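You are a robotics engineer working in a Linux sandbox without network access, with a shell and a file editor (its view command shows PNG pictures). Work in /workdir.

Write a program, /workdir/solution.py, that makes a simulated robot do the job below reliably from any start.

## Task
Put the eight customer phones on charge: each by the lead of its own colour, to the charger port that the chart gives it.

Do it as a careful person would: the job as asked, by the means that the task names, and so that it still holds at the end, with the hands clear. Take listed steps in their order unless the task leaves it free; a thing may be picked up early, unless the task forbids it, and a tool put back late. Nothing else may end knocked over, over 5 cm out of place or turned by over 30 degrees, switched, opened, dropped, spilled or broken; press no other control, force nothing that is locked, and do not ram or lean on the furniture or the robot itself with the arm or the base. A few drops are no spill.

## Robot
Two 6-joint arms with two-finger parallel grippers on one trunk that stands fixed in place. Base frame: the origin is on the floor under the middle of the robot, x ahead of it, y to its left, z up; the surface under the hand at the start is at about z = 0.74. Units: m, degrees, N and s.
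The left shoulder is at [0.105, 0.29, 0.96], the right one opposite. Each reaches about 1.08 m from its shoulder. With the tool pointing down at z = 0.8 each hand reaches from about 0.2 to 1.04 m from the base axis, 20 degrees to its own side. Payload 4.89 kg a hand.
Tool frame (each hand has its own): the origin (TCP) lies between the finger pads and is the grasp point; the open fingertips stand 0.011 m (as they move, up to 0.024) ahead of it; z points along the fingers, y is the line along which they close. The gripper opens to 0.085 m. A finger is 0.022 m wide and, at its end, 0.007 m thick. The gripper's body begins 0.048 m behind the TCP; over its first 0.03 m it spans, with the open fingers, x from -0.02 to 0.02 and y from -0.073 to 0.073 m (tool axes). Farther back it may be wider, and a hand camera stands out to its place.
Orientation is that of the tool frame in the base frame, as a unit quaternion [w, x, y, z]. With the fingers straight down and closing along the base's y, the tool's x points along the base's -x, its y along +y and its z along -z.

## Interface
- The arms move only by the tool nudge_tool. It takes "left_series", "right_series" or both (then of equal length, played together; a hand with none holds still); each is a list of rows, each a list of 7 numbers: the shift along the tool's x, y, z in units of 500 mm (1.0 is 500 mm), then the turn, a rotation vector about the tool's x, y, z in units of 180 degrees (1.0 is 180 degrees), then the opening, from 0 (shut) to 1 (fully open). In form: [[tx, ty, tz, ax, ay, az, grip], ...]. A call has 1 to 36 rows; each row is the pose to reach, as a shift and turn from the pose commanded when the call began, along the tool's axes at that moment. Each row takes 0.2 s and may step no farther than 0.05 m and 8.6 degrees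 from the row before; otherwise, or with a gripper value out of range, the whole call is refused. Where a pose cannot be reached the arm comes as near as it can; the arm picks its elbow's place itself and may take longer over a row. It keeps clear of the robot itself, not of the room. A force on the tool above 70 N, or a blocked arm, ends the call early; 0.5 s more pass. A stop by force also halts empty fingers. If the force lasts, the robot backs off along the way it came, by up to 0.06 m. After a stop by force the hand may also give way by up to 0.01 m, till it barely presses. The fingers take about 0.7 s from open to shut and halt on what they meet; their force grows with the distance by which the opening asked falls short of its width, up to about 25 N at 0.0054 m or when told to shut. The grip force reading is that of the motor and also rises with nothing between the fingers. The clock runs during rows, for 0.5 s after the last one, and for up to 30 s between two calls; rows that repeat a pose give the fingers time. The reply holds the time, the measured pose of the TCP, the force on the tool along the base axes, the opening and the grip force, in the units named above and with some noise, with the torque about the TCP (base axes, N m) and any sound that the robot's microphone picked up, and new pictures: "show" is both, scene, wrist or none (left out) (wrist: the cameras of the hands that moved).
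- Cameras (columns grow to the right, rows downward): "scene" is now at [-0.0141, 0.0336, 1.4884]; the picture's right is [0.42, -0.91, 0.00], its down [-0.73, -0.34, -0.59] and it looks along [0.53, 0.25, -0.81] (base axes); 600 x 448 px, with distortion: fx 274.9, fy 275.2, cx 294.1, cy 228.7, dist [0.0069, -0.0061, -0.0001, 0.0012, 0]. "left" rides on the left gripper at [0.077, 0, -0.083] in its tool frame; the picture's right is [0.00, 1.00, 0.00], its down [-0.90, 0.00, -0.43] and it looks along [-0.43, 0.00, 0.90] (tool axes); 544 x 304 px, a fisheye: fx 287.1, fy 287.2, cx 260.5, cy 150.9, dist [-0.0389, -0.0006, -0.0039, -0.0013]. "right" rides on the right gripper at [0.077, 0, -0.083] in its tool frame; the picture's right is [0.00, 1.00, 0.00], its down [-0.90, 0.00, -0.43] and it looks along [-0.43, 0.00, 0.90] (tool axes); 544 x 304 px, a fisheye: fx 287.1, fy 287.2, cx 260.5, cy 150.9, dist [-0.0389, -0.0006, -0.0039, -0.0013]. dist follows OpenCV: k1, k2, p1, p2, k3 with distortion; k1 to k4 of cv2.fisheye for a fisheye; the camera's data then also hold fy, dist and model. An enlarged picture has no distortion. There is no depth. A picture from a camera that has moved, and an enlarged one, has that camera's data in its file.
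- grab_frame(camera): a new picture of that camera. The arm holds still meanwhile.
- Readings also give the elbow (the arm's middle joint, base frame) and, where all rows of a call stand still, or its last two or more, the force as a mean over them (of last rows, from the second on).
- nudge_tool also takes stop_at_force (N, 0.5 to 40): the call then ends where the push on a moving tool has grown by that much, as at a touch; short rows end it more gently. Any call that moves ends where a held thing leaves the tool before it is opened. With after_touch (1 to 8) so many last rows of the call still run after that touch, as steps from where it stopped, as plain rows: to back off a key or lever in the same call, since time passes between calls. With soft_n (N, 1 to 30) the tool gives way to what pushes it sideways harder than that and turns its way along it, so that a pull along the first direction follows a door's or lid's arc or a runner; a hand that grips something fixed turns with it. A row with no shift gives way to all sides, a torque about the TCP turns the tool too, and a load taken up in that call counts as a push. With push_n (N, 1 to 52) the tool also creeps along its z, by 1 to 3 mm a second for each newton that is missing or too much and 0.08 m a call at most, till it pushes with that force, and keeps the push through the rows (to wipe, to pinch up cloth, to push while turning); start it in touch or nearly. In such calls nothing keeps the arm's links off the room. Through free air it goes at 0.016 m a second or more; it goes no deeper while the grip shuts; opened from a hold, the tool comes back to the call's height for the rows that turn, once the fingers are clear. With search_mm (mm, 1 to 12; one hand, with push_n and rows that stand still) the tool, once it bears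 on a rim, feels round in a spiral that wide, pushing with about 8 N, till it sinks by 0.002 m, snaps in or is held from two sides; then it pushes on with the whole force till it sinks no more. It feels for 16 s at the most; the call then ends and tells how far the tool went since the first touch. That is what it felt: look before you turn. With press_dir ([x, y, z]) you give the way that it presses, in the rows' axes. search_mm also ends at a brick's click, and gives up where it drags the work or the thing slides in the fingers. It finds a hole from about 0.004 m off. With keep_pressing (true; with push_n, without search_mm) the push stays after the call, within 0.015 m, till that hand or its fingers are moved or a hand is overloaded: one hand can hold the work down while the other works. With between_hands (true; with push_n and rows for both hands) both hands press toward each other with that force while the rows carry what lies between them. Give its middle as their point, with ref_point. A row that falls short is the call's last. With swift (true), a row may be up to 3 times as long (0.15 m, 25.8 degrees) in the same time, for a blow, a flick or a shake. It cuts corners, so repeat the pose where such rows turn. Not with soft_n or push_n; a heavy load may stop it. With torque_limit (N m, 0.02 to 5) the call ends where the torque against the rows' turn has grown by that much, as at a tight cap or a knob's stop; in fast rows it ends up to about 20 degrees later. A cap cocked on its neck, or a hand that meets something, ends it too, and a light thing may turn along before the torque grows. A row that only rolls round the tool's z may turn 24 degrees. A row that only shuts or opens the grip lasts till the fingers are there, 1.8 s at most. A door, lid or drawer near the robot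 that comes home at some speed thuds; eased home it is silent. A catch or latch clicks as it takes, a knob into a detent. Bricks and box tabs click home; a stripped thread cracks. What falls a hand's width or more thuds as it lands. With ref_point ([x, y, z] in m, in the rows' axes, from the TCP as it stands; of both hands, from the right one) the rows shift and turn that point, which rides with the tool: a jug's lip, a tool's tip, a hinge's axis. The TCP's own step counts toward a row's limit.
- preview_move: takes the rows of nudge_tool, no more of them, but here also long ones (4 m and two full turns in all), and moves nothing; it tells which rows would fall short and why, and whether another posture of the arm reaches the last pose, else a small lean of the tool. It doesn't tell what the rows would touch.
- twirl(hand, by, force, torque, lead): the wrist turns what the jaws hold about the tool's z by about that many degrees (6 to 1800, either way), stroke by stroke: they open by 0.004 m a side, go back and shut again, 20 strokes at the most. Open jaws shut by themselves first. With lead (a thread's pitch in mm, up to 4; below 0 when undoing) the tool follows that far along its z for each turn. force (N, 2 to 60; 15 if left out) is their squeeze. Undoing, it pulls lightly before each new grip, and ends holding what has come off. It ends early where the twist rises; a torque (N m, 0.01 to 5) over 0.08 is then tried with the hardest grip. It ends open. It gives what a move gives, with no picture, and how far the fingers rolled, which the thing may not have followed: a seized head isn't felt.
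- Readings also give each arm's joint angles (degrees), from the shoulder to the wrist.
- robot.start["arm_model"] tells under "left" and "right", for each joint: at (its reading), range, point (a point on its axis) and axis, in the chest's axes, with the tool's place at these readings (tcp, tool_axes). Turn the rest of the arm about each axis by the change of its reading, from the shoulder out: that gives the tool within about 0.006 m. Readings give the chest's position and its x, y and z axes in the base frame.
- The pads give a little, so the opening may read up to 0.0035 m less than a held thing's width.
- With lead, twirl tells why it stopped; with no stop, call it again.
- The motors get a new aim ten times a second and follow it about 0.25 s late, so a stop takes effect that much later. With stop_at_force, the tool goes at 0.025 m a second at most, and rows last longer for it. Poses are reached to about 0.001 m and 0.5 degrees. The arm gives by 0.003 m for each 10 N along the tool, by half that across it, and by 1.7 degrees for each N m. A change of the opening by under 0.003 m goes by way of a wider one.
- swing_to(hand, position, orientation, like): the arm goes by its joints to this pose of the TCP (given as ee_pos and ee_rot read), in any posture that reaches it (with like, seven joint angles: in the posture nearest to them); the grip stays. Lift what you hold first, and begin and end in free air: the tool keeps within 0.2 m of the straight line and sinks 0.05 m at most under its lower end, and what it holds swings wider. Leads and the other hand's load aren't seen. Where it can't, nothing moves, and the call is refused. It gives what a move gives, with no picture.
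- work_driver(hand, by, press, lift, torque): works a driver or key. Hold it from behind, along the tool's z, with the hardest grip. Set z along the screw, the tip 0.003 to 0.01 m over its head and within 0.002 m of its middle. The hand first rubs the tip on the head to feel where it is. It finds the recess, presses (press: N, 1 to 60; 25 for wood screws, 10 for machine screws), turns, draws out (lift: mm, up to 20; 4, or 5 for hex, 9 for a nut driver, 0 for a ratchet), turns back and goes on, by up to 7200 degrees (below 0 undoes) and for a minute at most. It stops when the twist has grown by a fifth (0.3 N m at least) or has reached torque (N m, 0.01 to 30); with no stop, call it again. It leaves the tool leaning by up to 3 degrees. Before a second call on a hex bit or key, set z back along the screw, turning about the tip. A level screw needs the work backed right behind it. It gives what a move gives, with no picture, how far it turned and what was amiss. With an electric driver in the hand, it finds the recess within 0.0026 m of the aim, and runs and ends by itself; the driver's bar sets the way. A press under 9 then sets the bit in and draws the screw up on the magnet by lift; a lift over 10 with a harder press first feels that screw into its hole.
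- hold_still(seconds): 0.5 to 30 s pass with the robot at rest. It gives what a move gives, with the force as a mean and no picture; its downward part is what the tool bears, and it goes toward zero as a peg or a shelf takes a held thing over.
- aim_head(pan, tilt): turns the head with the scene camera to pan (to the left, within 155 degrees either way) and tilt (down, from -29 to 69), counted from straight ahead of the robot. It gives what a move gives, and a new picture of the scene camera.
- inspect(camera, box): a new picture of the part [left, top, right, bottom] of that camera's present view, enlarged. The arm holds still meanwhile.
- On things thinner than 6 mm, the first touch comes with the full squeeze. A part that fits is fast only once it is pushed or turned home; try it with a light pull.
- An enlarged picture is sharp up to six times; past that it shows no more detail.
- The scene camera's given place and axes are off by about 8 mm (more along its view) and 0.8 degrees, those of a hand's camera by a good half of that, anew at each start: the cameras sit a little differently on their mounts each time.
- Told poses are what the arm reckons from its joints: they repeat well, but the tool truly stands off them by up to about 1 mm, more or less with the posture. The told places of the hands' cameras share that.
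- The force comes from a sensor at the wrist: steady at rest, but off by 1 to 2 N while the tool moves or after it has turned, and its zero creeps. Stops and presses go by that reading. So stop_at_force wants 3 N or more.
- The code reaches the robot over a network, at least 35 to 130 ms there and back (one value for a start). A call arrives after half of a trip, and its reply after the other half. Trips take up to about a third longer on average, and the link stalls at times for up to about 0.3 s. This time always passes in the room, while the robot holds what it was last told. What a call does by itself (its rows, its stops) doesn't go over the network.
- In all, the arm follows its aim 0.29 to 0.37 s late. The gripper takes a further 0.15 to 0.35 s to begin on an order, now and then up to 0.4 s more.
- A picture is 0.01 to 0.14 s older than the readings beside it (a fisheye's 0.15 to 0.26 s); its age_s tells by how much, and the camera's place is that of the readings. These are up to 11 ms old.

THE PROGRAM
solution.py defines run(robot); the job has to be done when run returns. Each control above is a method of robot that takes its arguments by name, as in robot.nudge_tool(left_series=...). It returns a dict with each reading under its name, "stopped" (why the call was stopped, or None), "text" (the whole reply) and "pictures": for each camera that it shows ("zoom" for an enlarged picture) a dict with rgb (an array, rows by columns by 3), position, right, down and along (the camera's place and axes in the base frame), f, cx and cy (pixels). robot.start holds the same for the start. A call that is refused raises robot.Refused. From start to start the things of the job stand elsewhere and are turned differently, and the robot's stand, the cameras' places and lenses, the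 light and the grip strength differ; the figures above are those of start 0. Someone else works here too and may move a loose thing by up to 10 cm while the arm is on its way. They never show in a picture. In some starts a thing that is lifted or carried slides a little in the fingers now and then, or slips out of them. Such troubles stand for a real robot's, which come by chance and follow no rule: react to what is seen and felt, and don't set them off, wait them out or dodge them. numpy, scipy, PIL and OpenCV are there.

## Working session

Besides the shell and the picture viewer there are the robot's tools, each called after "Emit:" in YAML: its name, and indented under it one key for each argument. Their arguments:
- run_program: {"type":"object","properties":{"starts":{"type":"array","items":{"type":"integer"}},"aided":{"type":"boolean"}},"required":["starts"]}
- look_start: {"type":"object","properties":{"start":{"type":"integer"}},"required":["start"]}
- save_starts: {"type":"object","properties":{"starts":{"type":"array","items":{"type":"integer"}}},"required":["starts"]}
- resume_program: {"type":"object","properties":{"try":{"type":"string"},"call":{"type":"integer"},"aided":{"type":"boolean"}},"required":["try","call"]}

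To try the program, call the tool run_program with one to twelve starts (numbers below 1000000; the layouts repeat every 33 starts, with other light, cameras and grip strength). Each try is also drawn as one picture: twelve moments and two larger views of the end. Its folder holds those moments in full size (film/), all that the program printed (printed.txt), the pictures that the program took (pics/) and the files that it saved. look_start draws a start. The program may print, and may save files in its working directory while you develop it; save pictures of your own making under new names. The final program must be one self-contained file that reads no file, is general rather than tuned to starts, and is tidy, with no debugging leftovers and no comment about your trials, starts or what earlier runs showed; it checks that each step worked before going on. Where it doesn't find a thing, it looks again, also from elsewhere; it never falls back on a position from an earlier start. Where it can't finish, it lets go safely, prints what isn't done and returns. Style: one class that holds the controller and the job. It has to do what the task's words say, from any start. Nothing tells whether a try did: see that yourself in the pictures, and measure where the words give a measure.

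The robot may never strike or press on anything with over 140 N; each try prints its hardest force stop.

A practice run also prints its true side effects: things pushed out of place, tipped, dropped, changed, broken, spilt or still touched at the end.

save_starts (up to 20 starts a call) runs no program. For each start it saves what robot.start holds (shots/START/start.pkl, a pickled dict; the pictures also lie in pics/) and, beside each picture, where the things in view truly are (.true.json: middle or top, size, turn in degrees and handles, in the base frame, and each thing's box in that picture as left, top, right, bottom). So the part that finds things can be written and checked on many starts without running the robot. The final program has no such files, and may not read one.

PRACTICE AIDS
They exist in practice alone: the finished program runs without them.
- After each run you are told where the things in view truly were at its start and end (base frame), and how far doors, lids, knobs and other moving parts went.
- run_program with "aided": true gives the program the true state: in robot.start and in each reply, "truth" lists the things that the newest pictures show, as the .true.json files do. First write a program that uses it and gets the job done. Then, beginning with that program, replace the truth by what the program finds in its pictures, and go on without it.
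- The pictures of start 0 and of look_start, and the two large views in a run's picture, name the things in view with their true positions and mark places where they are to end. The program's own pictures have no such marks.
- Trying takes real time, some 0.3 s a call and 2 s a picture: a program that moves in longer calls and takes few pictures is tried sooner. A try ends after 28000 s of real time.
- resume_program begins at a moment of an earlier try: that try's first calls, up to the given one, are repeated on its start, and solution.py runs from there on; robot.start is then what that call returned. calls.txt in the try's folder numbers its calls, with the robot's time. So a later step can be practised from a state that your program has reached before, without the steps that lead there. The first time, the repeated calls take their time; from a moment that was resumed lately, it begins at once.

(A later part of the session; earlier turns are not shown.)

```bash
cd /workdir && sed -n 1,400p src/e_main.py
```

```text
class PhoneCharger:
    """The robot's controller and the job. Poses are in the station's frame unless named told."""

    def __init__(self, robot):
        self.robot, self.reading = robot, robot.start
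        self.lenses = dict(robot.start["pictures"])
        self.random = np.random.default_rng(0)
        self.table = colour_table()
        self.aim = {hand: self.told(hand) for hand in HANDS}
        self.opening = dict.fromkeys(HANDS, FULL_OPENING)
        self.mount = {camera: np.eye(4) for camera in (*HANDS, "scene")}
        self.station = dict(self.mount)
        self.hand, self.calibrated, self.held = "left", set(), None
        self.ends, self.surveys = [], []
        self.troubles = RuntimeError, robot.Refused

    # ------------------------------------------------------------ moving

    def told(self, hand):
        w, x, y, z = self.reading[hand + "_ee_rot"]
        return pose(self.reading[hand + "_ee_pos"], Rotation.from_quat([x, y, z, w]).as_matrix())

    def tool(self, hand=None):
        hand = hand or self.hand
        return np.linalg.inv(self.station[hand]) @ self.told(hand)

    def joints(self, hand, frames):
        return inverse(hand, self.station[hand] @ frames)

    def width(self):
        return self.reading[self.hand + "_gripper_width"]

    def force(self):
        return np.array(self.reading[self.hand + "_wrist_force"])

    def play(self, frames, opening=None, **options):
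        """Takes the working hand through these poses, one a row. Tells why it stopped, if it did."""
        hand = self.hand
        if opening is not None:
            self.opening[hand] = opening
        frames = self.station[hand] @ np.array(frames)
        for part in np.array_split(frames, -(-len(frames) // 36)):
            steps = np.linalg.inv(self.aim[hand]) @ part
            rows = np.c_[steps[:, :3, 3] / 0.5,
                         Rotation.from_matrix(steps[:, :3, :3]).as_rotvec() / np.pi,
                         np.full(len(part), self.opening[hand] / FULL_OPENING)]
            self.reading = self.robot.nudge_tool(**{hand + "_series": rows.tolist()}, **options)
            told = self.told(hand)
            distance, angle = apart(part[-1], told)
            followed = distance < 0.8 * MM and angle < 0.6 or "stop_at_force" in options
            self.aim[hand] = part[-1] if followed and not self.reading["stopped"] else told
            if self.reading["stopped"]:
                return self.reading["stopped"]
        return None

    def glide(self, *goals, step=0.03, opening=None, **options):
        """A short move along straight lines."""
        frames = [np.linalg.inv(self.station[self.hand]) @ self.aim[self.hand]]
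        for goal in goals:
            distance, angle = apart(frames[-1], goal)
            count = int(np.ceil(max(distance / step, angle / 6, 1)))
            share, start = np.arange(1, count + 1)[:, None] / count, frames[-1]
            turn = Rotation.from_matrix(start[:3, :3].T @ goal[:3, :3]).as_rotvec()
            frames += list(start @ twist(share * np.append(into(start, goal[:3, 3]), turn)))
        return self.play(frames[1:], opening, **options)

    def set_fingers(self, opening):
        self.play([np.linalg.inv(self.station[self.hand]) @ self.aim[self.hand]], opening)

    def phones(self):
        kinds = [COLOURS[end.colour] for end in self.ends if end.name == "phone"]
        return [box_at(slot, kind.half, 0.006, 0, kind.height)
                for slot, kind in zip(SLOTS, kinds or [COLOURS["blue"]] * 8)]

    def seated_plugs(self):
        return [box_at(end.socket, *abs(end.seats[0, :2, 1:3]) @ [end.shape.width, end.shape.thick] / 2,
                       0, end.shape.length + SLEEVE.length) for end in self.ends if end.seated]

    def loops(self):
        """Boxes in which the cables of finished leads are likely to arch."""
        return [(-0.02, 0.14, min(end.socket[1], end.other.socket[1]) - 0.005,
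                 max(end.socket[1], end.other.socket[1]) + 0.05, 0.0, 0.24)
                for end in self.ends if end.seated and end.name == "phone"]

    def room(self, hand, frames, opening):
        """For tool poses: the room to spare (negative: it collides), and how deep in the loops."""
        joints = self.joints(hand, frames)
        within = ((joints > JOINT_LOW) & (joints < JOINT_HIGH)).all(-1)
        room, tangle = np.full(within.shape, -1.0), np.zeros(within.shape)
        if not within.any():
            return room, tangle
        station, balls, other = self.station[hand], tool_balls(opening), HANDS[hand == "left"]
        tool = carried(frames[within], balls[:, :3])
        arm, arm_radii = arm_balls(hand, joints[within])
        arm = into(station, arm)
        moving = np.concatenate([tool[:, 12:], arm[:, :18]], 1)
        radii = np.append(balls[12:, 3] + 2 * MM, arm_radii[:18] + 0.01)
        rest = self.told(other) if hand == self.hand else pose(PARKED[other], FINGERS_DOWN)
        others, other_radii = arm_balls(other, inverse(other, rest))
        others = into(station, np.vstack([others, out_of(rest, balls[12:, :3])]))
        boxes = [DESK, *WALLS, *FURNITURE, *self.phones(), *self.seated_plugs()]
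        room[within] = np.min([
            (box_distance(tool[:, :12], boxes[1:]) - balls[:12, 3]).min(1),
            tool[:, :12, 2].min(1), (box_distance(moving, boxes) - radii).min(1),
            (box_distance(out_of(station, moving), TRUNK) - radii).min(1),
            ball_distance(moving, radii + 0.02, others, np.append(other_radii, balls[12:, 3])),
            ball_distance(moving[:, :-10], radii[:-10], arm[:, 18:], arm_radii[18:]),
            ball_distance(tool, balls[:, 3] + 0.01, arm[:, 8:15], arm_radii[8:15])], 0)
        tangle[within] = np.maximum(balls[:, 3] - box_distance(tool, self.loops()), 0).max(1)
        return room, tangle

    def effort(self, hand, frames, start=None):
        """How far the joints are from the start, in radians."""
        start = self.tool(hand) if start is None else start
        return np.nan_to_num(np.linalg.norm(
            self.joints(hand, frames) - self.joints(hand, start), axis=-1), nan=99)

    def leg(self, start, goal):
        """Poses along a straight line, turning as they would if the joints ran evenly."""
        ends = self.joints(self.hand, np.array([start, goal]))
        count = int(max(apart(start, goal)[0] / 0.011, np.linalg.norm(ends[1] - ends[0]) / 0.03)) + 2
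        turns = self.station[self.hand][:3, :3].T @ forward(
            self.hand, np.linspace(*ends, count))[:, :3, :3]
        return pose(np.linspace(start[:3, 3], goal[:3, 3], count), turns)[1:]

    def route(self, start, stops, goal, opening):
        """The cost and poses of a free way by these places; the tool leans there as it must."""
        hand, places = self.hand, [start[:3, 3]]
        for stop in (*stops, goal[:3, 3]):
            pieces = int(np.linalg.norm(stop - places[-1]) / 0.15) + 1 if stops else 1
            places += list(np.linspace(places[-1], stop, pieces + 1)[1:])
        direct = self.leg(start, goal)[:, :3, :3]
        bearing, lean = grid(range(0, 360, 45), (20, 40, 65)).T
        leans = np.vstack([[np.eye(3)], turned(bearing, lean) @ turned(-bearing)])
        turns = (leans[:, None] @ direct[np.linspace(0, len(direct) - 1, 6).astype(int)])
        layers = [start[None], *(pose(p, turns.reshape(-1, 3, 3)) for p in places[1:-1]), goal[None]]
        joints = [np.nan_to_num(self.joints(hand, layer)) for layer in layers]
        tolls = []
        for k in range(1, len(layers)):
            room, tangle = self.room(hand, layers[k], opening)
            barred = (room < 0) & (k < len(layers) - 1)
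            tolls.append(np.where(barred, np.inf, 150 * np.maximum(0.03 - room, 0) + 100 * tangle)
                         + ((joints[k - 1][:, None] - joints[k]) ** 2).sum(-1)
                         / (np.linalg.norm(places[k] - places[k - 1]) + 0.1))
        least = np.full(len(tolls), -MM)
        least[-1] += np.clip(self.room(hand, goal[None], opening)[0][0], -3 * MM, 0)
        least[0] = min(least[0], self.room(hand, start[None], opening)[0][0] - MM)
        for _ in range(8):
            total, before = np.zeros(1), []
            for toll in tolls:
                before.append((total[:, None] + toll).argmin(0))
                total = (total[:, None] + toll).min(0)
            if np.isinf(total[0]):
                break
            picks = [0]
            for links in reversed(before):
                picks.insert(0, links[picks[0]])
            legs = [self.leg(layers[k][picks[k]], layers[k + 1][picks[k + 1]])
                    for k in range(len(tolls))]
            rooms = [self.room(hand, leg, opening) for leg in legs]
            blocked = [k for k, (room, _) in enumerate(rooms) if room.min() < least[k]]
            if not blocked:
                room, tangle = np.hstack(rooms)
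                return len(room) + 300 * (np.maximum(0.012 - room, 0) + tangle).sum(), legs
            for k in blocked:
                near = [np.linalg.norm(joints[j] - joints[j][picks[j]], axis=1) < 0.45
                        for j in (k, k + 1)]
                tolls[k][np.ix_(*near)] = np.inf
        return np.inf, None

    def travel(self, goal, ways=None, opening=None, step=0.047):
        """Moves the working hand by the best of the given ways, or else over what is in its way."""
        start = self.tool()
        if ways is None:
            ways = [[]] + [[np.append(frame[:2, 3], height) for frame in (start, goal)
                            if frame[2, 3] < height] for height in (0.12, 0.3, 0.42)]
            ways.append([(start[:3, 3] + goal[:3, 3]) / 2])
        wide = opening or self.width()
        cost, legs = np.inf, None
        for stops in ways:
            if cost > 1.5 * len(self.leg(start, goal)) + 15:
                cost, legs = min((cost, legs), self.route(start, stops, goal, wide), key=lambda r: r[0])
        if legs is None:
            raise RuntimeError("no free way for the arm")
        rows, last = [start], start
        for leg in legs:
            for frame in leg:
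                distance, angle = apart(rows[-1], frame)
                if distance > step or angle > 7.8:
                    rows.append(last)
                last = frame
            rows.append(last)
        stopped = self.play([*rows[1:], goal], opening)
        if stopped or apart(self.tool(), goal)[0] > 0.012:
            raise RuntimeError(f"the arm did not arrive ({stopped or 'it fell short'})")

    def park(self):
        rest = np.linalg.inv(self.station[self.hand]) @ pose(PARKED[self.hand], FINGERS_DOWN)
        if apart(self.tool(), rest)[0] > 0.02:
            self.travel(rest)

    def use(self, hand):
        """Makes this the working hand, with the other one parked."""
        if hand != self.hand:
            self.park()
            self.hand = hand
        if hand not in self.calibrated:
            self.calibrate()

    # ------------------------------------------------------------ looking

    def look(self, point, radius, camera=None):
        """An enlarged picture of the surroundings of a point."""
        camera = camera or self.hand
        lens, station = self.lenses[camera], self.station[camera]
        eye = view_of(lens).told
        if camera in HANDS:
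            eye = self.told(camera) @ pose(HAND_CAMERA, HAND_CAMERA_AXES)
        ray = into(eye @ self.mount[camera], out_of(station, point))
        size = np.array(lens["rgb"].shape[1::-1])
        half = int(np.clip(lens["f"] * np.arctan(radius / np.linalg.norm(ray)), 45, size[1] / 2))
        corner = np.clip(lens_pixel(lens, ray), half, size - half).astype(int) - half
        reply = self.robot.inspect(camera=camera, box=np.append(corner, corner + 2 * half).tolist())
        view = view_of(reply["pictures"]["zoom"])
        view.frame = np.linalg.inv(station) @ view.told @ self.mount[camera]
        return view

    def look_at_desk(self, point, radius):
        """A picture in which the leads' colours are labelled."""
        view = self.look(point, radius)
        solids = [box_corners(box) for box in FURNITURE + self.phones() + self.seated_plugs()]
        solids += [out_of(self.tool(), grid([-0.012, 0.012], [side * self.width() / 2, side * (
            self.width() / 2 + 0.009)], [-0.04, finger_reach(self.width())])) for side in (-1, 1)]
        view.hidden = hidden_pixels(view, solids)
        view.labels = label_colours(view, self.table, tint(WOOD)) * ~view.hidden
        return view

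    def viewpoint(self, hand, point, sights, distance, field, then=None):
        """The cost and tool pose of the handiest view of a point along one of these lines."""
        count = 4000
        yaw, bearing = self.random.uniform(-180, 180, (2, count))
        rots = (turned(bearing, 65 * self.random.random(count)) @ turned(yaw) @ FINGERS_DOWN)
        for k, near in enumerate((self.tool(hand), self.tool(hand) if then is None else then)):
            rots[k::6] = near[:3, :3] @ Rotation.from_rotvec(
                self.random.normal(0, 0.12, rots[k::6, 0].shape)).as_matrix()
        sights = sights[self.random.integers(len(sights), size=count)]
        rays = (sights[:, None] @ rots)[:, 0]
        seen = (abs(rays[:, 0] + 0.3) < field[0]) & (abs(rays[:, 1]) < field[1]) & (rays[:, 2] > 0)
        frames = pose(point - distance * sights - rots @ HAND_CAMERA, rots)[seen]
        room, tangle = self.room(hand, frames, FULL_OPENING)
        cost = self.effort(hand, frames) + 40 * tangle + np.where(room < 0.008, np.inf, 0)
        if then is not None:
            cost += 1.2 * self.effort(hand, frames, then)
        return cost.min(), frames[cost.argmin()]

    def sights(self, least, most, bearing=(-180, 180)):
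        """Random lines of sight that slant from the vertical by so many degrees."""
        return turned(self.random.uniform(*bearing, 200), -self.random.uniform(least, most, 200)) @ -UP

    def survey(self, spot, radius=0.17):
        """Pictures a part of the desk from above and remembers it."""
        options = []
        for hand, slant in product(HANDS, (8, 20, 35)):
            cost, frame = self.viewpoint(hand, spot, self.sights(0, slant), 0.4, (0.05, 0.2))
            options.append((cost + slant / 8 + 8 * (hand != self.hand), hand, frame))
        cost, hand, frame = min(options, key=lambda option: option[0])
        if np.isinf(cost):
            return None
        self.use(hand)
        self.travel(frame, opening=FULL_OPENING)
        view = self.look_at_desk(spot, radius)
        view.spot = spot
        self.surveys = [view] + [old for old in self.surveys if np.linalg.norm(old.spot - spot) > 0.04]
        return view

    def clutter(self, points, label):
        """For points on the desk: 1 where another lead was last seen, 0 where it was bare."""
        clutter, unseen = np.full(points.shape[:-1], 0.15), np.ones(points.shape[:-1], bool)
        loose = [end.label for end in self.ends if not end.seated and end.label != label]
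        for view in self.surveys:
            pixels = project(view, points * [1, 1, 0])
            shown = unseen & (sample((~view.hidden).astype(np.float32), pixels) > 0.5)
            taken = cv2.morphologyEx(np.isin(view.labels, loose).astype(np.float32),
                                     cv2.MORPH_OPEN, np.ones((2, 2)))
            clutter[shown] = sample(cv2.dilate(taken, np.ones((19, 19))), pixels)[shown]
            unseen &= ~shown
        barred = (box_distance(points, FURNITURE) < 0.005) | (
            box_distance(points * [1, 1, 0], [DESK]) > 0)
        return np.where(barred, 2.0, clutter)

    def find_station(self):
        """Places the station roughly with the head's camera, turning the head if need be."""
        for head in (None, (20, 48), (0, 45), (35, 50)):
            if head:
                self.aim_head(*head)
            station, likeness = find_station(view_of(self.lenses["scene"]))
            if likeness > 0.72:
                self.station = dict.fromkeys(self.station, station)
                return
        raise RuntimeError("the charging station is not in sight")

    def aim_head(self, pan, tilt):
        self.reading = self.robot.aim_head(pan=float(pan), tilt=float(tilt))
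        self.lenses["scene"] = self.reading["pictures"]["scene"]

    def calibrate(self):
        """Fixes the station and the camera's mount for the working hand, by the charger's lamps."""
        hand, sightings = self.hand, []
        side = 1 if hand == "left" else -1
        wide = [(0, 0.36, 0.17, (0, 15), (-180, 180)), (0, 0.42, 0.2, (10, 30), (-60, 60))]
        close = [(0.06, 0.16, 0.05, (48, 58), (-15, 15)), (0.05, 0.19, 0.06, (35, 45), (50, 75)),
                 (0.06, 0.21, 0.06, (0, 15), (-180, 180)), (0.02, 0.19, 0.06, (30, 45), (-70, -30))]
        for k, (along, distance, radius, slant, bearing) in enumerate(2 * wide + 2 * close):
            if (k < 4) == bool(sightings):
                continue
            point = LAMPS.mean(0) + [0, side * along, 0]
            cost, frame = self.viewpoint(hand, point, self.sights(*slant, bearing), distance,
                                         (0.06, 0.2))
            if np.isinf(cost):
                continue
            self.travel(frame, opening=FULL_OPENING)
            view, station = self.look(point, radius), self.station[hand]
            view.frame = station @ view.frame
            pixels = find_lamps(view, station[2, 3] + LAMPS[0, 2])
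            if not sightings:
                station = match_lamp_row(view, pixels, station)
            if station is None or len(match_lamps(view, pixels, station)[0]) < 2:
                continue
            sightings.append((view, *match_lamps(view, pixels, station)))
            self.station[hand], self.mount[hand], miss = adjust(sightings, station)
            if len(sightings) > 4 and miss < 0.3:
                self.calibrated.add(hand)
                for camera in set(self.station) - self.calibrated:
                    self.station[camera] = self.station[hand]
                return
        raise RuntimeError("the charger's lamps were not made out")

    def read_colours(self, points, radius):
        """The colours of the chart's icons or of the phones, seen from the head."""
        for turn in (0, 12, -12):
            ray = out_of(self.station["scene"], points.mean(0)) - self.lenses["scene"]["position"]
            if turn or unit(ray) @ self.lenses["scene"]["along"] < 0.9:
                self.aim_head(np.degrees(np.arctan2(ray[1], ray[0])) + turn,
                              np.degrees(np.arcsin(-unit(ray)[2])))
            names, mismatch = name_colours(self.look(points.mean(0), radius, "scene"), points, 0.025)
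            if mismatch < 0.45:
                return names
        raise RuntimeError("the colours of the chart or the phones were not made out")

    def read_job(self):
        """Lists both ends of each lead with their sockets, from the left phone to the right."""
        chart = self.read_colours(ICONS, 0.2)
        for slot, colour in zip(SLOTS, self.read_colours(SLOTS + [-0.028, 0, 0.12], 0.17)):
            kind, label = COLOURS[colour], list(COLOURS).index(colour) + 1
            pair = [Record(colour=colour, label=label, name=name, socket=socket, seated=None,
                           shape=Record(**vars(PLUGS[plug]), pale=colour == "white"), near=None,
                           laid=None,
                           seats=pose(socket, turned(np.array(yaws), 90)))
                    for name, plug, socket, yaws in (
                        ("charger", "usb", PORTS[chart.index(colour)], (0, 180)),
                        ("phone", kind.plug, slot + kind.height * UP,
                         (90, 270) if kind.plug == "flat" else range(0, 360, 15)))]
            pair[0].other, pair[1].other = pair[1], pair[0]
            self.ends += pair

    def sightings_of(self, end, views):
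        """The two likeliest poses of this plug or, if that is loose too, of the lead's other one."""
        found = []
        for view in views:
            spotted = {e.name: [] if e.seated else spot_plugs(view, e.label, e.shape, self.random)
                       for e in (end, end.other)}
            for which in (end, end.other):
                for likeness, plug in spotted[which.name]:
                    doubtful = any(
                        rival > likeness + (0.08 if which.name == "phone" else -0.08)
                        and apart(plug, other)[0] < 0.012 for rival, other in spotted[which.other.name])
                    if likeness > 0.72:
                        found.append((likeness - 0.3 * doubtful - 0.15 * (which is not end), which, plug))
        return [sighting[1:] for sighting in sorted(found, key=lambda sighting: -sighting[0])[:2]]

    def search(self, end):
        """Yields new pictures of where the lead may lie; with the places it covers, if it is central."""
        near, old = end.near, [view.spot for view in self.surveys]
        trace = max((trace_lead(view, end.label) for view in self.surveys), key=len, default=[])
        if near is None and len(trace):
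            near = trace.mean(0)
        likely = end.socket * [1, 2, 0] if near is None else near * [1, 1, 0]
        spots = sorted(SEARCH_SPOTS, key=lambda spot: np.linalg.norm(spot - likely) + 0.3 * any(
            near is None and np.allclose(spot, seen) for seen in old))
        for spot in spots if near is None else [likely, *spots]:
            if end.other.seated and np.linalg.norm((spot - end.other.socket)[:2]) > 0.3:
                continue
            for _ in range(2):
                view = self.survey(spot)
                if view is None:
                    break
                trace = [] if end.other.seated else trace_lead(view, end.label)
                middle = np.mean(trace, 0) * [1, 1, 0] if len(trace) else spot
                central, spot = np.linalg.norm(middle - spot) < 0.05, middle
                yield view, trace if central else []
```

```bash
cd /workdir && sed -n 400,780p src/e_main.py
```

```text
                yield view, trace if central else []
                if central:
                    break

    # ------------------------------------------------------------ taking plugs up

    def approach(self, end, held):
        """For each way round: the tool's pose over the socket and with the plug home."""
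        home = end.seats @ np.linalg.inv(held)[..., None, :, :]
        back, height = (0.012, 0.19 - end.socket[2]) if end.name == "phone" else (0.025, 0.03)
        return shifted(home, back * unit(home[..., :3, 2] * [-1, -1, 0]) + height * UP), home

    def seat_costs(self, hand, end, held, width):
        """What it costs to plug in with such a hold, for each way round."""
        before, home = self.approach(end, held)
        room, tangle = self.room(hand, np.array([before, home, backed_off(home)]), width + 0.008)
        lean = unit(home[..., :3, 2] * [1, 1, 0])
        awkward = 1 - lean[..., 0 if end.name == "charger" else 1]
        return np.where(room.min(0) < 0, np.inf, (2 if end.name == "phone" else 4) * awkward
                        + 20 * tangle.mean(0))

    def choose_grip(self, end, plug, views=(), swivels=(0, 15, 30, 40, 50, 60)):
        """The best grip on a lying plug; direct if it can be plugged in with that grip."""
        best = None
        for swivel in sorted({*swivels, *(-swivel for swivel in swivels)}, key=abs):
            if best and best.cost < 8 + abs(swivel) / 10:
                break
            grips = grips_of(end.shape, plug, swivel)
            tools, holds = np.array([(grip.tool, grip.held) for grip in grips]).swapaxes(0, 1)
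            width = max(grip.width for grip in grips)
            for hand in HANDS:
                room, tangle = self.room(hand, np.array([tools, hovering(tools)]), width + 0.014)
                plugging = np.full(len(grips), np.inf)
                if not swivel and (end.name == "charger" or end.other.seated):
                    plugging = self.seat_costs(hand, end, holds, width).min(1)
                costs = (np.minimum(plugging, 7) + 0.5 * self.effort(hand, tools)
                         + 30 * tangle.max(0) + 2.5 * (hand != self.hand) + tightness(room.min(0)))
                for grip, cost, direct in zip(grips, costs, plugging < 7):
                    cost += grip.flaw + abs(grip.slope - (40 if direct else 85)) / 25
                    if cost < (best.cost if best else np.inf):
                        crowd, gap = finger_gap(views, grip)
                        if not best or cost + 40 * crowd < best.cost:
                            best = Record(**vars(grip), cost=cost + 40 * crowd, crowd=crowd, end=end,
                                          opening=grip.width + 2 * gap, hand=hand, direct=direct)
        return best

    def line_up(self, end, plug):
        """Measures a plug from close by and ends hovering at it. Gives the grip, or None."""
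        views, grip = [], self.choose_grip(end, plug)
        for _ in range(4):
            if grip is None:
                return None
            if grip.hand != self.hand:
                views = []
            self.use(grip.hand)
            hover, middle = hovering(grip.tool), out_of(plug, [-end.shape.length / 2, 0, 0])
            if not views:
                across = np.cross(middle - out_of(hover, HAND_CAMERA), plug[:3, 0])
                sights = self.sights(5, 42)
                sights = sights[np.argsort(-abs(sights @ across))]
                for count, distance in ((60, 0.2), (100, 0.28)):
                    cost, frame = self.viewpoint(self.hand, middle, sights[:count], distance,
                                                 (0.17, 0.55), hover)
                    if np.isfinite(cost):
                        self.travel(frame, opening=grip.width + 0.024)
                        views.append(self.look_at_desk(middle, 0.04))
                        break
            self.travel(hover, opening=grip.width + 0.014)
            views.append(self.look_at_desk(middle, grip.width / 2 + 0.026))
            plug, share = measure_plug(views[-3:], end.label, end.shape, plug, self.random)
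            if share < 0.55 or share < 0.8 and not end.other.seated and share < measure_plug(
                    views[-3:], end.label, end.other.shape, plug, self.random)[1]:
                return None
            grip = self.choose_grip(end, plug, views[-3:])
            if grip and grip.hand == self.hand:
                distance, angle = apart(hovering(grip.tool), hover)
                if distance < 0.02 and angle < 20:
                    return grip if grip.crowd < 0.12 else None
        return None

    def line_up_on_cable(self, end, view, trace):
        """Hovers at a free stretch of the lead's cable. Gives the grip, or None."""
        cable = Record(name="cable", colour=end.colour, label=end.label, shape=CABLE, other=end)
        grips = [self.choose_grip(cable, stretch, [view])
                 for stretch in straight_stretches(trace, self.random)[:15]]
        grip = min((grip for grip in grips if grip and grip.crowd < 0.05),
                   key=lambda grip: grip.cost - 200 * grip.opening, default=None)
        if grip:
            self.use(grip.hand)
            self.travel(hovering(grip.tool), opening=grip.opening)
        return grip

    def find_grip(self, end):
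        """Hovers at the plug, or else at the lead's other plug or its cable. None if it can't."""
        earlier = self.sightings_of(end, self.surveys) if end.near is None else []
        if end.laid is not None:
            earlier, end.laid = [(end, end.laid)], None
        for which, plug in earlier:
            if grip := self.line_up(which, plug):
                return grip
        tried = []
        for view, trace in self.search(end):
            for which, plug in self.sightings_of(end, [view]):
                if all(which is not other or apart(plug, old)[0] > 0.01 for other, old in tried):
                    tried.append((which, plug))
                    if grip := self.line_up(which, plug):
                        return grip
            if len(trace) and (grip := self.line_up_on_cable(end, view, trace)):
                return grip
        return None

    def holding(self):
        shape = self.held.end.shape
        return (max(shape.thick - 2.5 * MM, 0.8 * MM) < self.width()
                < max(shape.width, self.held.width) + 1.8 * MM)

    def close_on(self, grip):
        self.held = grip
        self.set_fingers(0.0)
        if not self.holding():
            raise RuntimeError("the fingers did not close on it")

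    def pick(self, grip):
        """Goes down from hovering and takes hold; for a cable, right down to the desk."""
        self.glide(shifted(grip.tool, 0.016 * UP), opening=grip.opening)
        before = self.force()
        self.glide(grip.tool, grip.tool, step=0.007)
        if self.force()[2] - before[2] > 6:
            raise RuntimeError("a finger came down on something")
        if grip.end.name == "cable":
            self.glide(shifted(grip.tool, -5 * MM * UP), step=MM, stop_at_force=3)
        self.close_on(grip)
        grip.held = squeezed(grip.end.shape, grip.held, self.width())

    def unplug(self, end):
        """Draws a plug out of the charger with the grip that put it there."""
        grip = end.seated
        self.use(grip.hand)
        self.travel(backed_off(grip.tool), opening=grip.width + 0.006)
        self.glide(grip.tool, grip.tool, step=0.01)
        self.close_on(grip)
        self.glide(shifted(grip.tool, 0.022 * UP), step=0.003)
        if not self.holding():
            raise RuntimeError("its plug did not come out of the charger")
        end.seated, grip.direct = None, False
        self.glide(shifted(grip.tool, [-0.08, 0, 0.05]))

    # ------------------------------------------------------------ carrying and laying out

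    def carry(self, stops, goal):
        """Brings the held plug by these places to the goal, lifting a loose lead clear first."""
        if self.tool()[2, 3] < 0.05:
            self.glide(hovering(self.tool()), step=0.02)
        here = self.tool()[:3, 3]
        ways = [stops, [here + 0.04 * UP, *stops], [stop + 0.02 * UP for stop in stops]]
        if not self.held.end.other.seated:
            ways = []
            for height, wide in product((0.38, 0.33, 0.27), (0.24, 0.19)):
                way = [(min(here[0], 0.24), here[1])]
                if here[0] > -0.04:
                    side = np.copysign(wide, here[1])
                    way += [(min(here[0], 0.2), side), (-0.1, side)]
                way = [np.append(place, height) for place in way]
                ways.append([here - 0.05 * self.tool()[:3, 2], *way, *stops])
        self.travel(goal, ways, step=0.035)
        if not self.holding():
            raise RuntimeError("it slipped out of the fingers")

    def overpass(self, end):
        """Places by which a lead's loose end rises to its socket, with the cable kept in front."""
        across = end.socket[1] - 0.012
        stops = [np.array([-0.11, (across + end.other.socket[1]) / 2, 0.2]),
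                 np.array([-0.01, across, 0.25])]
        return stops if end.name == "phone" else stops[:1]

    def lying_places(self, count=2500):
        """Random ways to put the held plug down, the best first: costs, plug and tool poses."""
        grip, end, draw = self.held, self.held.end, self.random.uniform
        shape, tied = end.shape, end.other.seated
        places, yaw = draw((-0.25, -0.34, 0), (-0.08, 0.28, 0), (count, 3)), draw(0, 360, count)
        if tied:
            bearing = draw(155, 205, count)
            places = end.other.socket * [1, 1, 0] + 0.22 * turned(bearing)[:, :, 0]
            yaw = bearing + draw(-20, 20, count)
        flat = grip.skew if shape.width == shape.thick else 180 * round(grip.skew / 180)
        bank = (grip.skew - flat) * self.random.choice([0, 0, 0.33, 0.67, 1], count)
        plugs = pose(places + breadth(shape, bank + 90)[:, None] / 2 * UP, turned(yaw, 0, flat + bank))
        tools = plugs @ np.linalg.inv(grip.held)
        lowest = carried(tools, finger_corners(grip.width + 0.01))[..., 2].min(1)
        tools = shifted(tools, np.maximum(1.2 * MM - lowest, 0)[:, None] * UP)
        if end.name == "cable":
            plugs = pose(places, turned(yaw + 90))
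        strip = grid(np.linspace(-0.08 if tied else -0.33, 0.02, 16), (-0.02, 0, 0.02), [0])
        cover = self.clutter(carried(plugs, strip), end.label).mean(1)
        room = self.room(self.hand, np.array([tools, hovering(tools)]), grip.width + 0.014)[0].min(0)
        costs = 20 * cover + self.effort(self.hand, tools) + abs(bank) / 12
        return [(costs[k], plugs[k], tools[k]) for k in np.argsort(costs) if room[k] > 0]

    def lay_out(self):
        """Puts the held lead down flat in front of the charger, ready for a better grip."""
        end, tied = self.held.end, self.held.end.other.seated
        wanted = end if tied or end.name == "charger" else end.other
        options = []
        for cost, plug, tool in self.lying_places()[:120:3]:
            lying = plug if wanted is end else plug @ pose([-0.32, 0, 0], turned(180))
            after = self.choose_grip(wanted, lying, swivels=[0])
            options.append((cost + (after.cost if after else 20), plug, tool, lying))
            if len(options) > 10 and min(option[0] for option in options) < cost + 3:
                break
        if not options:
            raise RuntimeError("there is no room to lay it out")
        _, plug, tool, lying = min(options, key=lambda option: option[0])
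        stops = [tool[:3, 3] + 0.03 * UP]
        if not tied:
            stops.insert(0, stops[0] + 0.3 * UP - 0.27 * plug[:3, 0])
        elif self.tool()[0, 3] > 0 and self.tool()[2, 3] > 0.1:
            stops = self.overpass(end)[::-1] + stops
        self.carry(stops, shifted(tool, 0.01 * UP))
        self.glide(tool, step=0.005)
        self.release(0.014, hovering(tool))
        wanted.near = (plug[:3, 3] + 2 * lying[:3, 3]) / 3
        wanted.laid = plug if end.name == "charger" else None

    def release(self, gap, away):
        self.set_fingers(self.held.width + gap)
        self.held = None
        self.glide(away, step=0.02)

    # ------------------------------------------------------------ plugging in

    def landing(self, end):
        """The way from the port to a bare place where the loose end can be taken up again."""
        options, tied = [], Record(**{**vars(end.other), "other": Record(seated=True)})
        for bearing in range(140, 231, 10):
            plug = pose(end.socket * [1, 1, 0] + 5 * MM * UP, turned(bearing)) @ pose([0.2, 0, 0])
            spots = out_of(plug, grid(np.linspace(-0.06, 0.05, 8), np.linspace(-0.04, 0.04, 5), [0]))
            grip = self.choose_grip(tied, plug, swivels=[0])
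            options.append((10 * self.clutter(spots, end.label).mean() + abs(bearing - 190) / 40
                            + (grip.cost if grip else 20) / 3, bearing))
        return turned(min(options)[1])[:, 0]

    def check_hold(self):
        """Measures again how the plug sits in the fingers."""
        tool, grip, shape = self.tool(), self.held, self.held.end.shape
        grip.held = squeezed(shape, grip.held, self.width())
        guess = tool @ grip.held
        view = self.look(out_of(guess, [-shape.length / 2, 0, 0]), 0.028)
        view.pads = Record(tool=tool, gap=self.width())
        across = 1 - 0.6 * abs(grip.held[1, 1:3])
        spread = np.array([1.5 * MM, *0.5 * MM * across, 0.05, *0.04 * across[::-1]])
        changes = np.diag([2.5 * MM, 2 * MM, 2 * MM, 0, 0.09, 0.09])[[0, 1, 2, 4, 5]]
        best = 0.7
        for change in (np.zeros(6), *changes, *-changes, *2 * changes, *-2 * changes):
            plug, share = fit_plug([view], shape, about_middle(guess, shape, change), spread)
            share -= 0.04 * change.any()
            if share > best:
                best, grip.held = share, squeezed(shape, np.linalg.inv(tool) @ plug, self.width())
            if best > 0.85:
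                break

    def best_seat(self):
        """The handiest way round for the held plug, and the tool's pose over the socket."""
        grip, end = self.held, self.held.end
        before, home = self.approach(end, grip.held)
        costs = (self.seat_costs(self.hand, end, grip.held, grip.width)
                 + 0.4 * self.effort(self.hand, home))
        if np.isinf(costs.min()) or not self.holding():
            raise RuntimeError("it has shifted in the fingers")
        return end.seats[costs.argmin()], before[costs.argmin()]

    def push_home(self, seat):
        """Pushes the held plug into its socket and tells whether it snapped in."""
        held, tip = self.held.held, self.held.end.shape.tip[-1, 0]
        home = seat @ np.linalg.inv(held)

        def height():
            return (self.tool() @ held)[2, 3] - seat[2, 3]

        def snapped():
            return "snap" in self.reading["text"] and height() < 3 * MM

        def press(start, force):
            self.glide(start, shifted(start, -(height() + 0.012) * UP), step=0.002, stop_at_force=force)
            return snapped()

        def press_on():
            return height() < tip - 2.5 * MM and press(self.tool(), 25)

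        above = shifted(home, (tip + 2.5 * MM) * UP)
        self.glide(shifted(home, height() * UP), above, above, step=0.015)
        if press(shifted(above, (above - self.tool())[:3, 3] * [0.8, 0.8, 0]), 12) or press_on():
            return True
        self.glide(shifted(home, (tip + MM) * UP), step=0.004)
        self.play([shifted(home, (tip + MM) * UP)] * 3, push_n=18, search_mm=4,
                  press_dir=(-home[2, :3]).tolist())
        return snapped() or press_on()

    def insert(self):
        """Carries the held plug to its socket, plugs it in and lets go."""
        grip, end = self.held, self.held.end
        if end.other.seated:
            stops = self.overpass(end)
        else:
            outward, foot = self.landing(end), end.socket * [1, 1, 0]
            end.other.near = foot + 0.19 * outward
            stops = [foot + 0.29 * outward + 0.3 * UP, foot + 0.2 * outward + 0.165 * UP]
        self.carry(stops, self.best_seat()[1])
        for _ in range(3):
            self.check_hold()
            seat, before = self.best_seat()
            if apart(before, self.tool())[1] > 20:
                self.travel(before)
            if self.push_home(seat):
                end.seated, grip.tool = grip, self.tool()
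                self.release(0.008, backed_off(grip.tool))
                return
            self.glide(shifted(self.tool(), 0.012 * UP), before, step=0.01)
        raise RuntimeError("its plug did not go into the socket")

    # ------------------------------------------------------------ the job

    def connect(self, pair):
        """Plugs one lead into the charger and then into its phone."""
        for _ in range(12):
            end = next((end for end in pair if not end.seated), None)
            if end is None:
                return
            try:
                if grip := self.find_grip(end):
                    self.pick(grip)
                elif end.name == "phone":
                    self.unplug(end.other)
                else:
                    print(f"The {end.colour} lead was not found where it can be gripped.")
                    return
                if self.held.direct:
                    self.insert()
                else:
                    self.lay_out()
            except self.troubles as trouble:
                print(f"The {end.colour} lead: {trouble}.")
                for either in pair:
                    either.near = self.tool()[:3, 3]
                self.recover()

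    def recover(self):
        """Puts down what the fingers still hold and gets them clear."""
        for _ in range(3):
            if self.held and self.width() > 0.8 * MM and self.tool()[2, 3] > 0.04:
                if not getattr(self.held.end, "seated", None):
                    with suppress(*self.troubles):
                        self.lay_out()
        with suppress(*self.troubles):
            if self.held:
                self.release(0.008, hovering(self.tool()))
            else:
                self.glide(hovering(self.tool()))

    def prepare(self):
        self.find_station()
        for self.hand in HANDS[::-1]:
            self.park()
        self.read_job()
        self.use("left")
        self.survey(SEARCH_SPOTS[2])

    def run(self):
        self.prepare()
        for end in self.ends[::2]:
            self.connect((end, end.other))
        self.park()


def run(robot):
    PhoneCharger(robot).run()
```

```bash
cd /workdir && cat src/z_dev.py; cat mk.sh; cat tmp/main.py; cat tmp/main_full.py; cat tmp/lg2.sh tmp/lg3.sh; cat tmp/env.py
```

```text
import pickle, time, functools, traceback, zlib
np.set_printoptions(suppress=True, linewidth=200)
SAVE = True; LIMIT = 1e9
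def E(F): return '(%.1f %.1f %.1f | %.0f %.0f %.0f)' % (*F[:3, 3] * 1000, *(Rotation.from_matrix(F[:3, :3] @ turned(0, 0.001)).as_euler('ZYX', degrees=True)))
def D(A, B): G = np.linalg.inv(A) @ B; return '(%.1f %.1f %.1f | %.1f %.1f %.1f)' % (*G[:3, 3] * 1000, *np.degrees(Rotation.from_matrix(G[:3, :3]).as_rotvec()))
class Counted:
    def __init__(s, r): s.r, s.n = r, 0
    def __getattr__(s, k):
        a = getattr(s.r, k)
        if k in ('start', 'Refused'): return a
        def f(**kw): s.n += 1; return a(**kw)
        return f
class Dev(PhoneCharger):
    def __init__(s, robot):
        global JOB; JOB = s; s.t0 = time.time(); s.npic = 0; s.notes = []
        super().__init__(Counted(robot))
    def log(s, *a): print('[%d %.0f %.0f]' % (s.robot.n, s.reading['clock'], time.time() - s.t0), *a, flush=True, file=open('log.txt', 'a') if SAVE else None)
    def play(s, frames, opening=None, **o):
        if s.reading['clock'] > LIMIT: raise TimeoutError
        r = super().play(frames, opening, **o)
        extra = [l for l in s.reading['text'].split('\n') if l and not l.startswith(('left_', 'right_', 'clock', 'chest', 'head p', 'left joints', 'right joints'))]
        s.log('  mv', s.hand[0], len(frames), E(s.tool() @ pose(rot=FINGERS_DOWN)), 'err', ((s.tool() - frames[-1])[:3, 3] * 1000).round(1), 'F', s.force(), 'w %.1f' % (s.width() * 1000), *(extra or [r or '']))
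        return r
    def look(s, *a, **k):
        v = super().look(*a, **k); s.npic += 1; v.n = s.npic; v.tool = s.tool(); v.width = s.width(); s.keep(v); return v
    def look_at_desk(s, *a, **k):
        v = super().look_at_desk(*a, **k); s.keep(v); return v
    def keep(s, v):
        if SAVE: open('v%03d.pkz' % v.n, 'wb').write(zlib.compress(pickle.dumps(dict(vars(v), rgb=v.rgb.astype(np.uint8))), 1))
    def survey(s, *a, **k):
        v = super().survey(*a, **k); s.log('survey', a[0].round(2), v and v.n); return v
    def calibrate(s):
        super().calibrate(); s.log('calibrated', s.hand, D(np.eye(4), s.station[s.hand]), D(np.eye(4), s.mount[s.hand]))
    def note(s, k, end): s.notes.append('%s:%s' % (k, end.colour[:2] + end.name[:2]))
    def told_grip(s, g): s.log('GRIP', g and '%s %s direct %d slope %d side %d width %.0f open %.0f crowd %.2f flaw %.1f skew %.0f sw %d cost %.1f' % (g.end.name, g.hand, g.direct, g.slope, g.side, g.width * 1000, g.opening * 1000, g.crowd, g.flaw, g.skew, g.swivel, g.cost)); return g
    def line_up(s, end, plug): s.log('line up', end.colour, end.name, E(plug)); return s.told_grip(super().line_up(end, plug))
    def line_up_on_cable(s, end, *a): s.note('CABLE', end); return s.told_grip(super().line_up_on_cable(end, *a))
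    def connect(s, pair):
        s.log('=====', pair[0].colour); super().connect(pair); s.log('DONE' if pair[1].seated else 'FAILED', pair[0].colour); after_lead(s, pair)
    def lay_out(s): s.log('lay out'); s.held.end.name == 'charger' or s.note('lay', s.held.end); return super().lay_out()
    def unplug(s, end): s.log('UNPLUG'); s.note('UNPLUG', end); return super().unplug(end)
    def landing(s, end): r = super().landing(end); s.log('landing %.0f' % (np.degrees(np.arctan2(r[1], r[0])) % 360)); return r
    def push_home(s, seat):
        n = s.robot.n; r = super().push_home(seat); s.log('PUSH', r, 'calls', s.robot.n - n, D(seat, s.tool() @ s.held.held))
        if not r: s.note('MISS', s.held.end)
        return r
    def check_hold(s):
        old = s.held.held; FITS.clear(); r = super().check_hold(); s.log('hold v%d' % s.npic, D(old, s.held.held), '%.2f %.2f n%d' % (FITS[0], max(FITS), len(FITS))); mark([s.npic], s.held.end.shape, s.tool() @ s.held.held); return r
    def recover(s): m = traceback.format_exc().split('\n')[-2]; s.log('TROUBLE', m); return super().recover()
def after_lead(job, pair): pass
FITS = []; MARKS = []
def mark(ns, shape, F):
    MARKS.append((ns, vars(shape), F))
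    if SAVE: pickle.dump(MARKS, open('marks.pkl', 'wb'))
def spy(name, show):
    f = globals()[name]
    def g(*a, **k): r = f(*a, **k); show(r, *a); return r
    globals()[name] = g
spy('fit_plug', lambda r, *a: FITS.append(r[1]))
spy('measure_plug', lambda r, vs, l, sh, *a: (JOB.log('measured', [v.n for v in vs], E(r[0]), '%.2f' % r[1]), mark([v.n for v in vs], sh, r[0])))
spy('spot_plugs', lambda r, v, l, sh, *a: r and JOB.log(' spotted v%d w%.0f' % (v.n, sh.width * 1000), *['%.2f%s' % (q, E(F)) for q, F in r]))
spy('adjust', lambda r, si, *a: JOB.log(' adjust', [len(x[1]) for x in si], '%.2f' % r[2], D(np.eye(4), r[0]), D(np.eye(4), r[1])))
spy('name_colours', lambda r, *a: JOB.log('colours', *r[0], '%.2f' % r[1]))
def run(robot):
    job = Dev(robot)
    try: main(job)
    except Exception: job.log(traceback.format_exc()); job.notes.append('CRASH')
    m = ('END seated', sum(bool(e.seated) for e in job.ends), 'pics', job.npic, 'real %.0f' % (time.time() - job.t0), *job.notes); job.log(*m); SAVE and print(*m)
def main(job): job.run()
cd /workdir; cat src/[a-z]_*.py > tmp/all.py; cat tmp/all.py "$@" > solution.py; python -m py_compile solution.py; rm -rf __pycache__
LIMIT = 650
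import json
_push = Dev.push_home
def push(s, seat):
    end = s.held.end
    if end.name == 'phone':
        held, tip = s.held.held, end.shape.tip[-1, 0]; home = seat @ np.linalg.inv(held)
        v = s.look(end.socket, 0.025); s.log('socket', end.colour, 'v%d' % v.n)
        if not getattr(end, 'poked', 0):
            end.poked = 1
            f = shifted(home, (tip + 0.012) * UP); s.glide(f, f, step=0.015); v = s.look(end.socket + 0.006 * UP, 0.025); s.log('socket', end.colour, 'v%d' % v.n)
            if end.colour != 'blue':
                up = shifted(home, (tip + 2.5 * MM) * UP); s.glide(up, up, step=0.01); f0 = s.force(); res = []
                for i, y in enumerate(np.arange(-3, 4) * 0.8):
                    for x in (np.arange(-3, 4) * 0.8)[::1 if i % 2 else -1]:
                        if np.hypot(x, y) > 2.6: continue
                        new = shifted(home, [x * MM, y * MM, tip + 2.5 * MM]); down = shifted(new, -5 * MM * UP)
                        s.play([up, new, new, shifted(new, -2.5 * MM * UP), down, down]); up = new
                        d = (out_of(s.tool() @ held, [tip, 0, 0]) - end.socket) * 1000; res.append([x, y, *d, *(s.force() - f0), 'snap' in s.reading['text']])
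                        if res[-1][-1]: break
                    if res[-1][-1]: break
                np.save('pokes_%s.npy' % end.colour, np.array(res, float))
                if res[-1][-1]: s.glide(home, step=0.002, stop_at_force=12); return True
                s.glide(up, f, f, step=0.01); v = s.look(end.socket + 0.006 * UP, 0.025); s.log('socket', end.colour, 'v%d' % v.n); s.check_hold()
    return _push(s, seat)
Dev.push_home = push
def main(job):
    job.prepare()
    for end in job.ends[:6:2]: job.connect((end, end.other))
    job.park(); v = job.look(np.array([0.05, 0, 0.1]), 0.2, 'scene'); job.log('final scene v%d' % v.n)
LIMIT = 1300
def after_lead(job, pair):
    v = job.look(np.array([0.02, 0.0, 0.1]), 0.3, 'scene'); job.log('scene v%d' % v.n)
def main(job):
    try: job.run()
    except TimeoutError: job.log('TIMEOUT')
    global LIMIT; LIMIT = 1e9
    job.park()
    for p, r in (((0.0, 0.06, 0.07), 0.07), ((0.0, -0.06, 0.07), 0.07), ((0.11, 0.07, 0.15), 0.08), ((0.11, -0.07, 0.15), 0.08), ((0.05, 0, 0.1), 0.2)):
        v = job.look(np.array(p), r, 'scene'); job.log('final scene v%d' % v.n)
    for p, sl in (((0.0, 0.06, 0.065), (65, 80)), ((0.0, -0.06, 0.065), (65, 80)), ((0.11, -0.07, 0.14), (65, 80)), ((0.11, 0.07, 0.14), (65, 80))):
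        c, f = job.viewpoint(job.hand, np.array(p), job.sights(*sl, (-10, 10)), 0.3, (0.17, 0.3))
        if np.isinf(c): continue
        job.travel(f, opening=FULL_OPENING); v = job.look(np.array(p), 0.075); job.log('final hand v%d' % v.n)
    job.park()
sh /workdir/tmp/lg.sh $1 | grep -v -e ' mv ' -e spotted -e 'line up' -e 'scene v' -e colours -e 'final' -e 'lay out' -e DONE | sed -E 's/^\[([0-9]+) [0-9]+ [0-9]+\]/\1/; s/ width [0-9]+ open/ o/; s/ crowd -0.01//; s/(charger|phone) left //; s/direct /d/; s/slope /s/; s/side /x/; s/RuntimeError: //; s/measured \[([0-9]+, )*([0-9]+)\]/m\2/; s/([0-9]{2,})\.[0-9]/\1/g' | awk '/GRIP|landing|PUSH|survey/{sub(/^[0-9]+ /,""); printf " ; %s",$0; next}{printf "\n%s",$0}' | cut -c1-260
sh /workdir/tmp/lg.sh $1 | awk -v a=$2 -v b=$3 '{n=substr($1,2)+0; if(n>=a&&n<=b)print}' | sed -E 's/^\[([0-9]+) ([0-9]+) [0-9]+\]/\1 \2/'
import glob,sys,pickle,zlib,time
exec(compile(''.join(open(f).read() for f in sorted(glob.glob('/workdir/src/[a-y]_*.py'))),'/workdir/tmp/all.py','exec'))
exec(open('/workdir/tmp/dv.py').read())
np.set_printoptions(suppress=True,linewidth=200)
def LV(d,n):
    v=Record(**pickle.loads(zlib.decompress(open(glob.glob(f'/workdir/runs/{d}/v{n:03d}.pkz')[0],'rb').read()))); v.rgb=v.rgb.astype(np.float32); v.pads=getattr(v,'pads',None); return v
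def E(F): return '(%.1f %.1f %.1f | %.0f %.0f %.0f)' % (*F[:3, 3] * 1000, *(Rotation.from_matrix(F[:3, :3] @ turned(0, 0.001)).as_euler('ZYX', degrees=True)))
def BGR(v,t=''):
    im=v.rgb[...,::-1].astype(np.uint8).copy(); cv2.putText(im,str(t),(5,22),0,.8,(0,255,0),2); return im

def D(A, B): G = np.linalg.inv(A) @ B; return '(%.1f %.1f %.1f | %.1f %.1f %.1f)' % (*G[:3, 3] * 1000, *np.degrees(Rotation.from_matrix(G[:3, :3]).as_rotvec()))
def JOBFOR(n):
    exec(open('/workdir/tmp/fake.py').read(),globals())
    f=Fake(n); j=PhoneCharger(f); j.station=dict.fromkeys(j.station,f.S)
    for h in HANDS: f.T[h]=pose(PARKED[h],FINGERS_DOWN)
    j.reading=f.reply(); j.read_job(); return f,j
def WHY(j,hand,F,opening):
    q=j.joints(hand,F)
    if not ((q>JOINT_LOW)&(q<JOINT_HIGH)).all(): return 'J'+''.join(str(i+1) for i in range(6) if not JOINT_LOW[i]<q[i]<JOINT_HIGH[i])
    b=tool_balls(opening); t=out_of(F,b[:,:3]); a,r=arm_balls(hand,q); a=into(j.station[hand],a)[:18]
    P=np.vstack([t,a]); R=np.r_[b[:12,3],b[12:,3]+2*MM,r[:18]+.01]; names=['pad']*12+['fing']*10+['body']*6+['cam']*2+['conn']*2+['wrist']*8+['fore']*7+['elbow']*3
    boxes=dict(desk=[DESK],wall=WALLS[:1],back=WALLS[1:],charger=[CHARGER],rack=[RACK],chart=CHART,feet=FURNITURE[-4:-2],other=FURNITURE[-2:],phones=j.phones()); out=[]
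    for k,bx in boxes.items():
        d=box_distance(P,bx)-R
        if k=='desk': d[:12]=1
        if d.min()<0: out.append('%s/%s%.0f'%(names[d.argmin()],k,d.min()*1000))
    return ','.join(out) or 'ok%.0f'%(j.room(hand,F[None],opening)[0][0]*1000)
```

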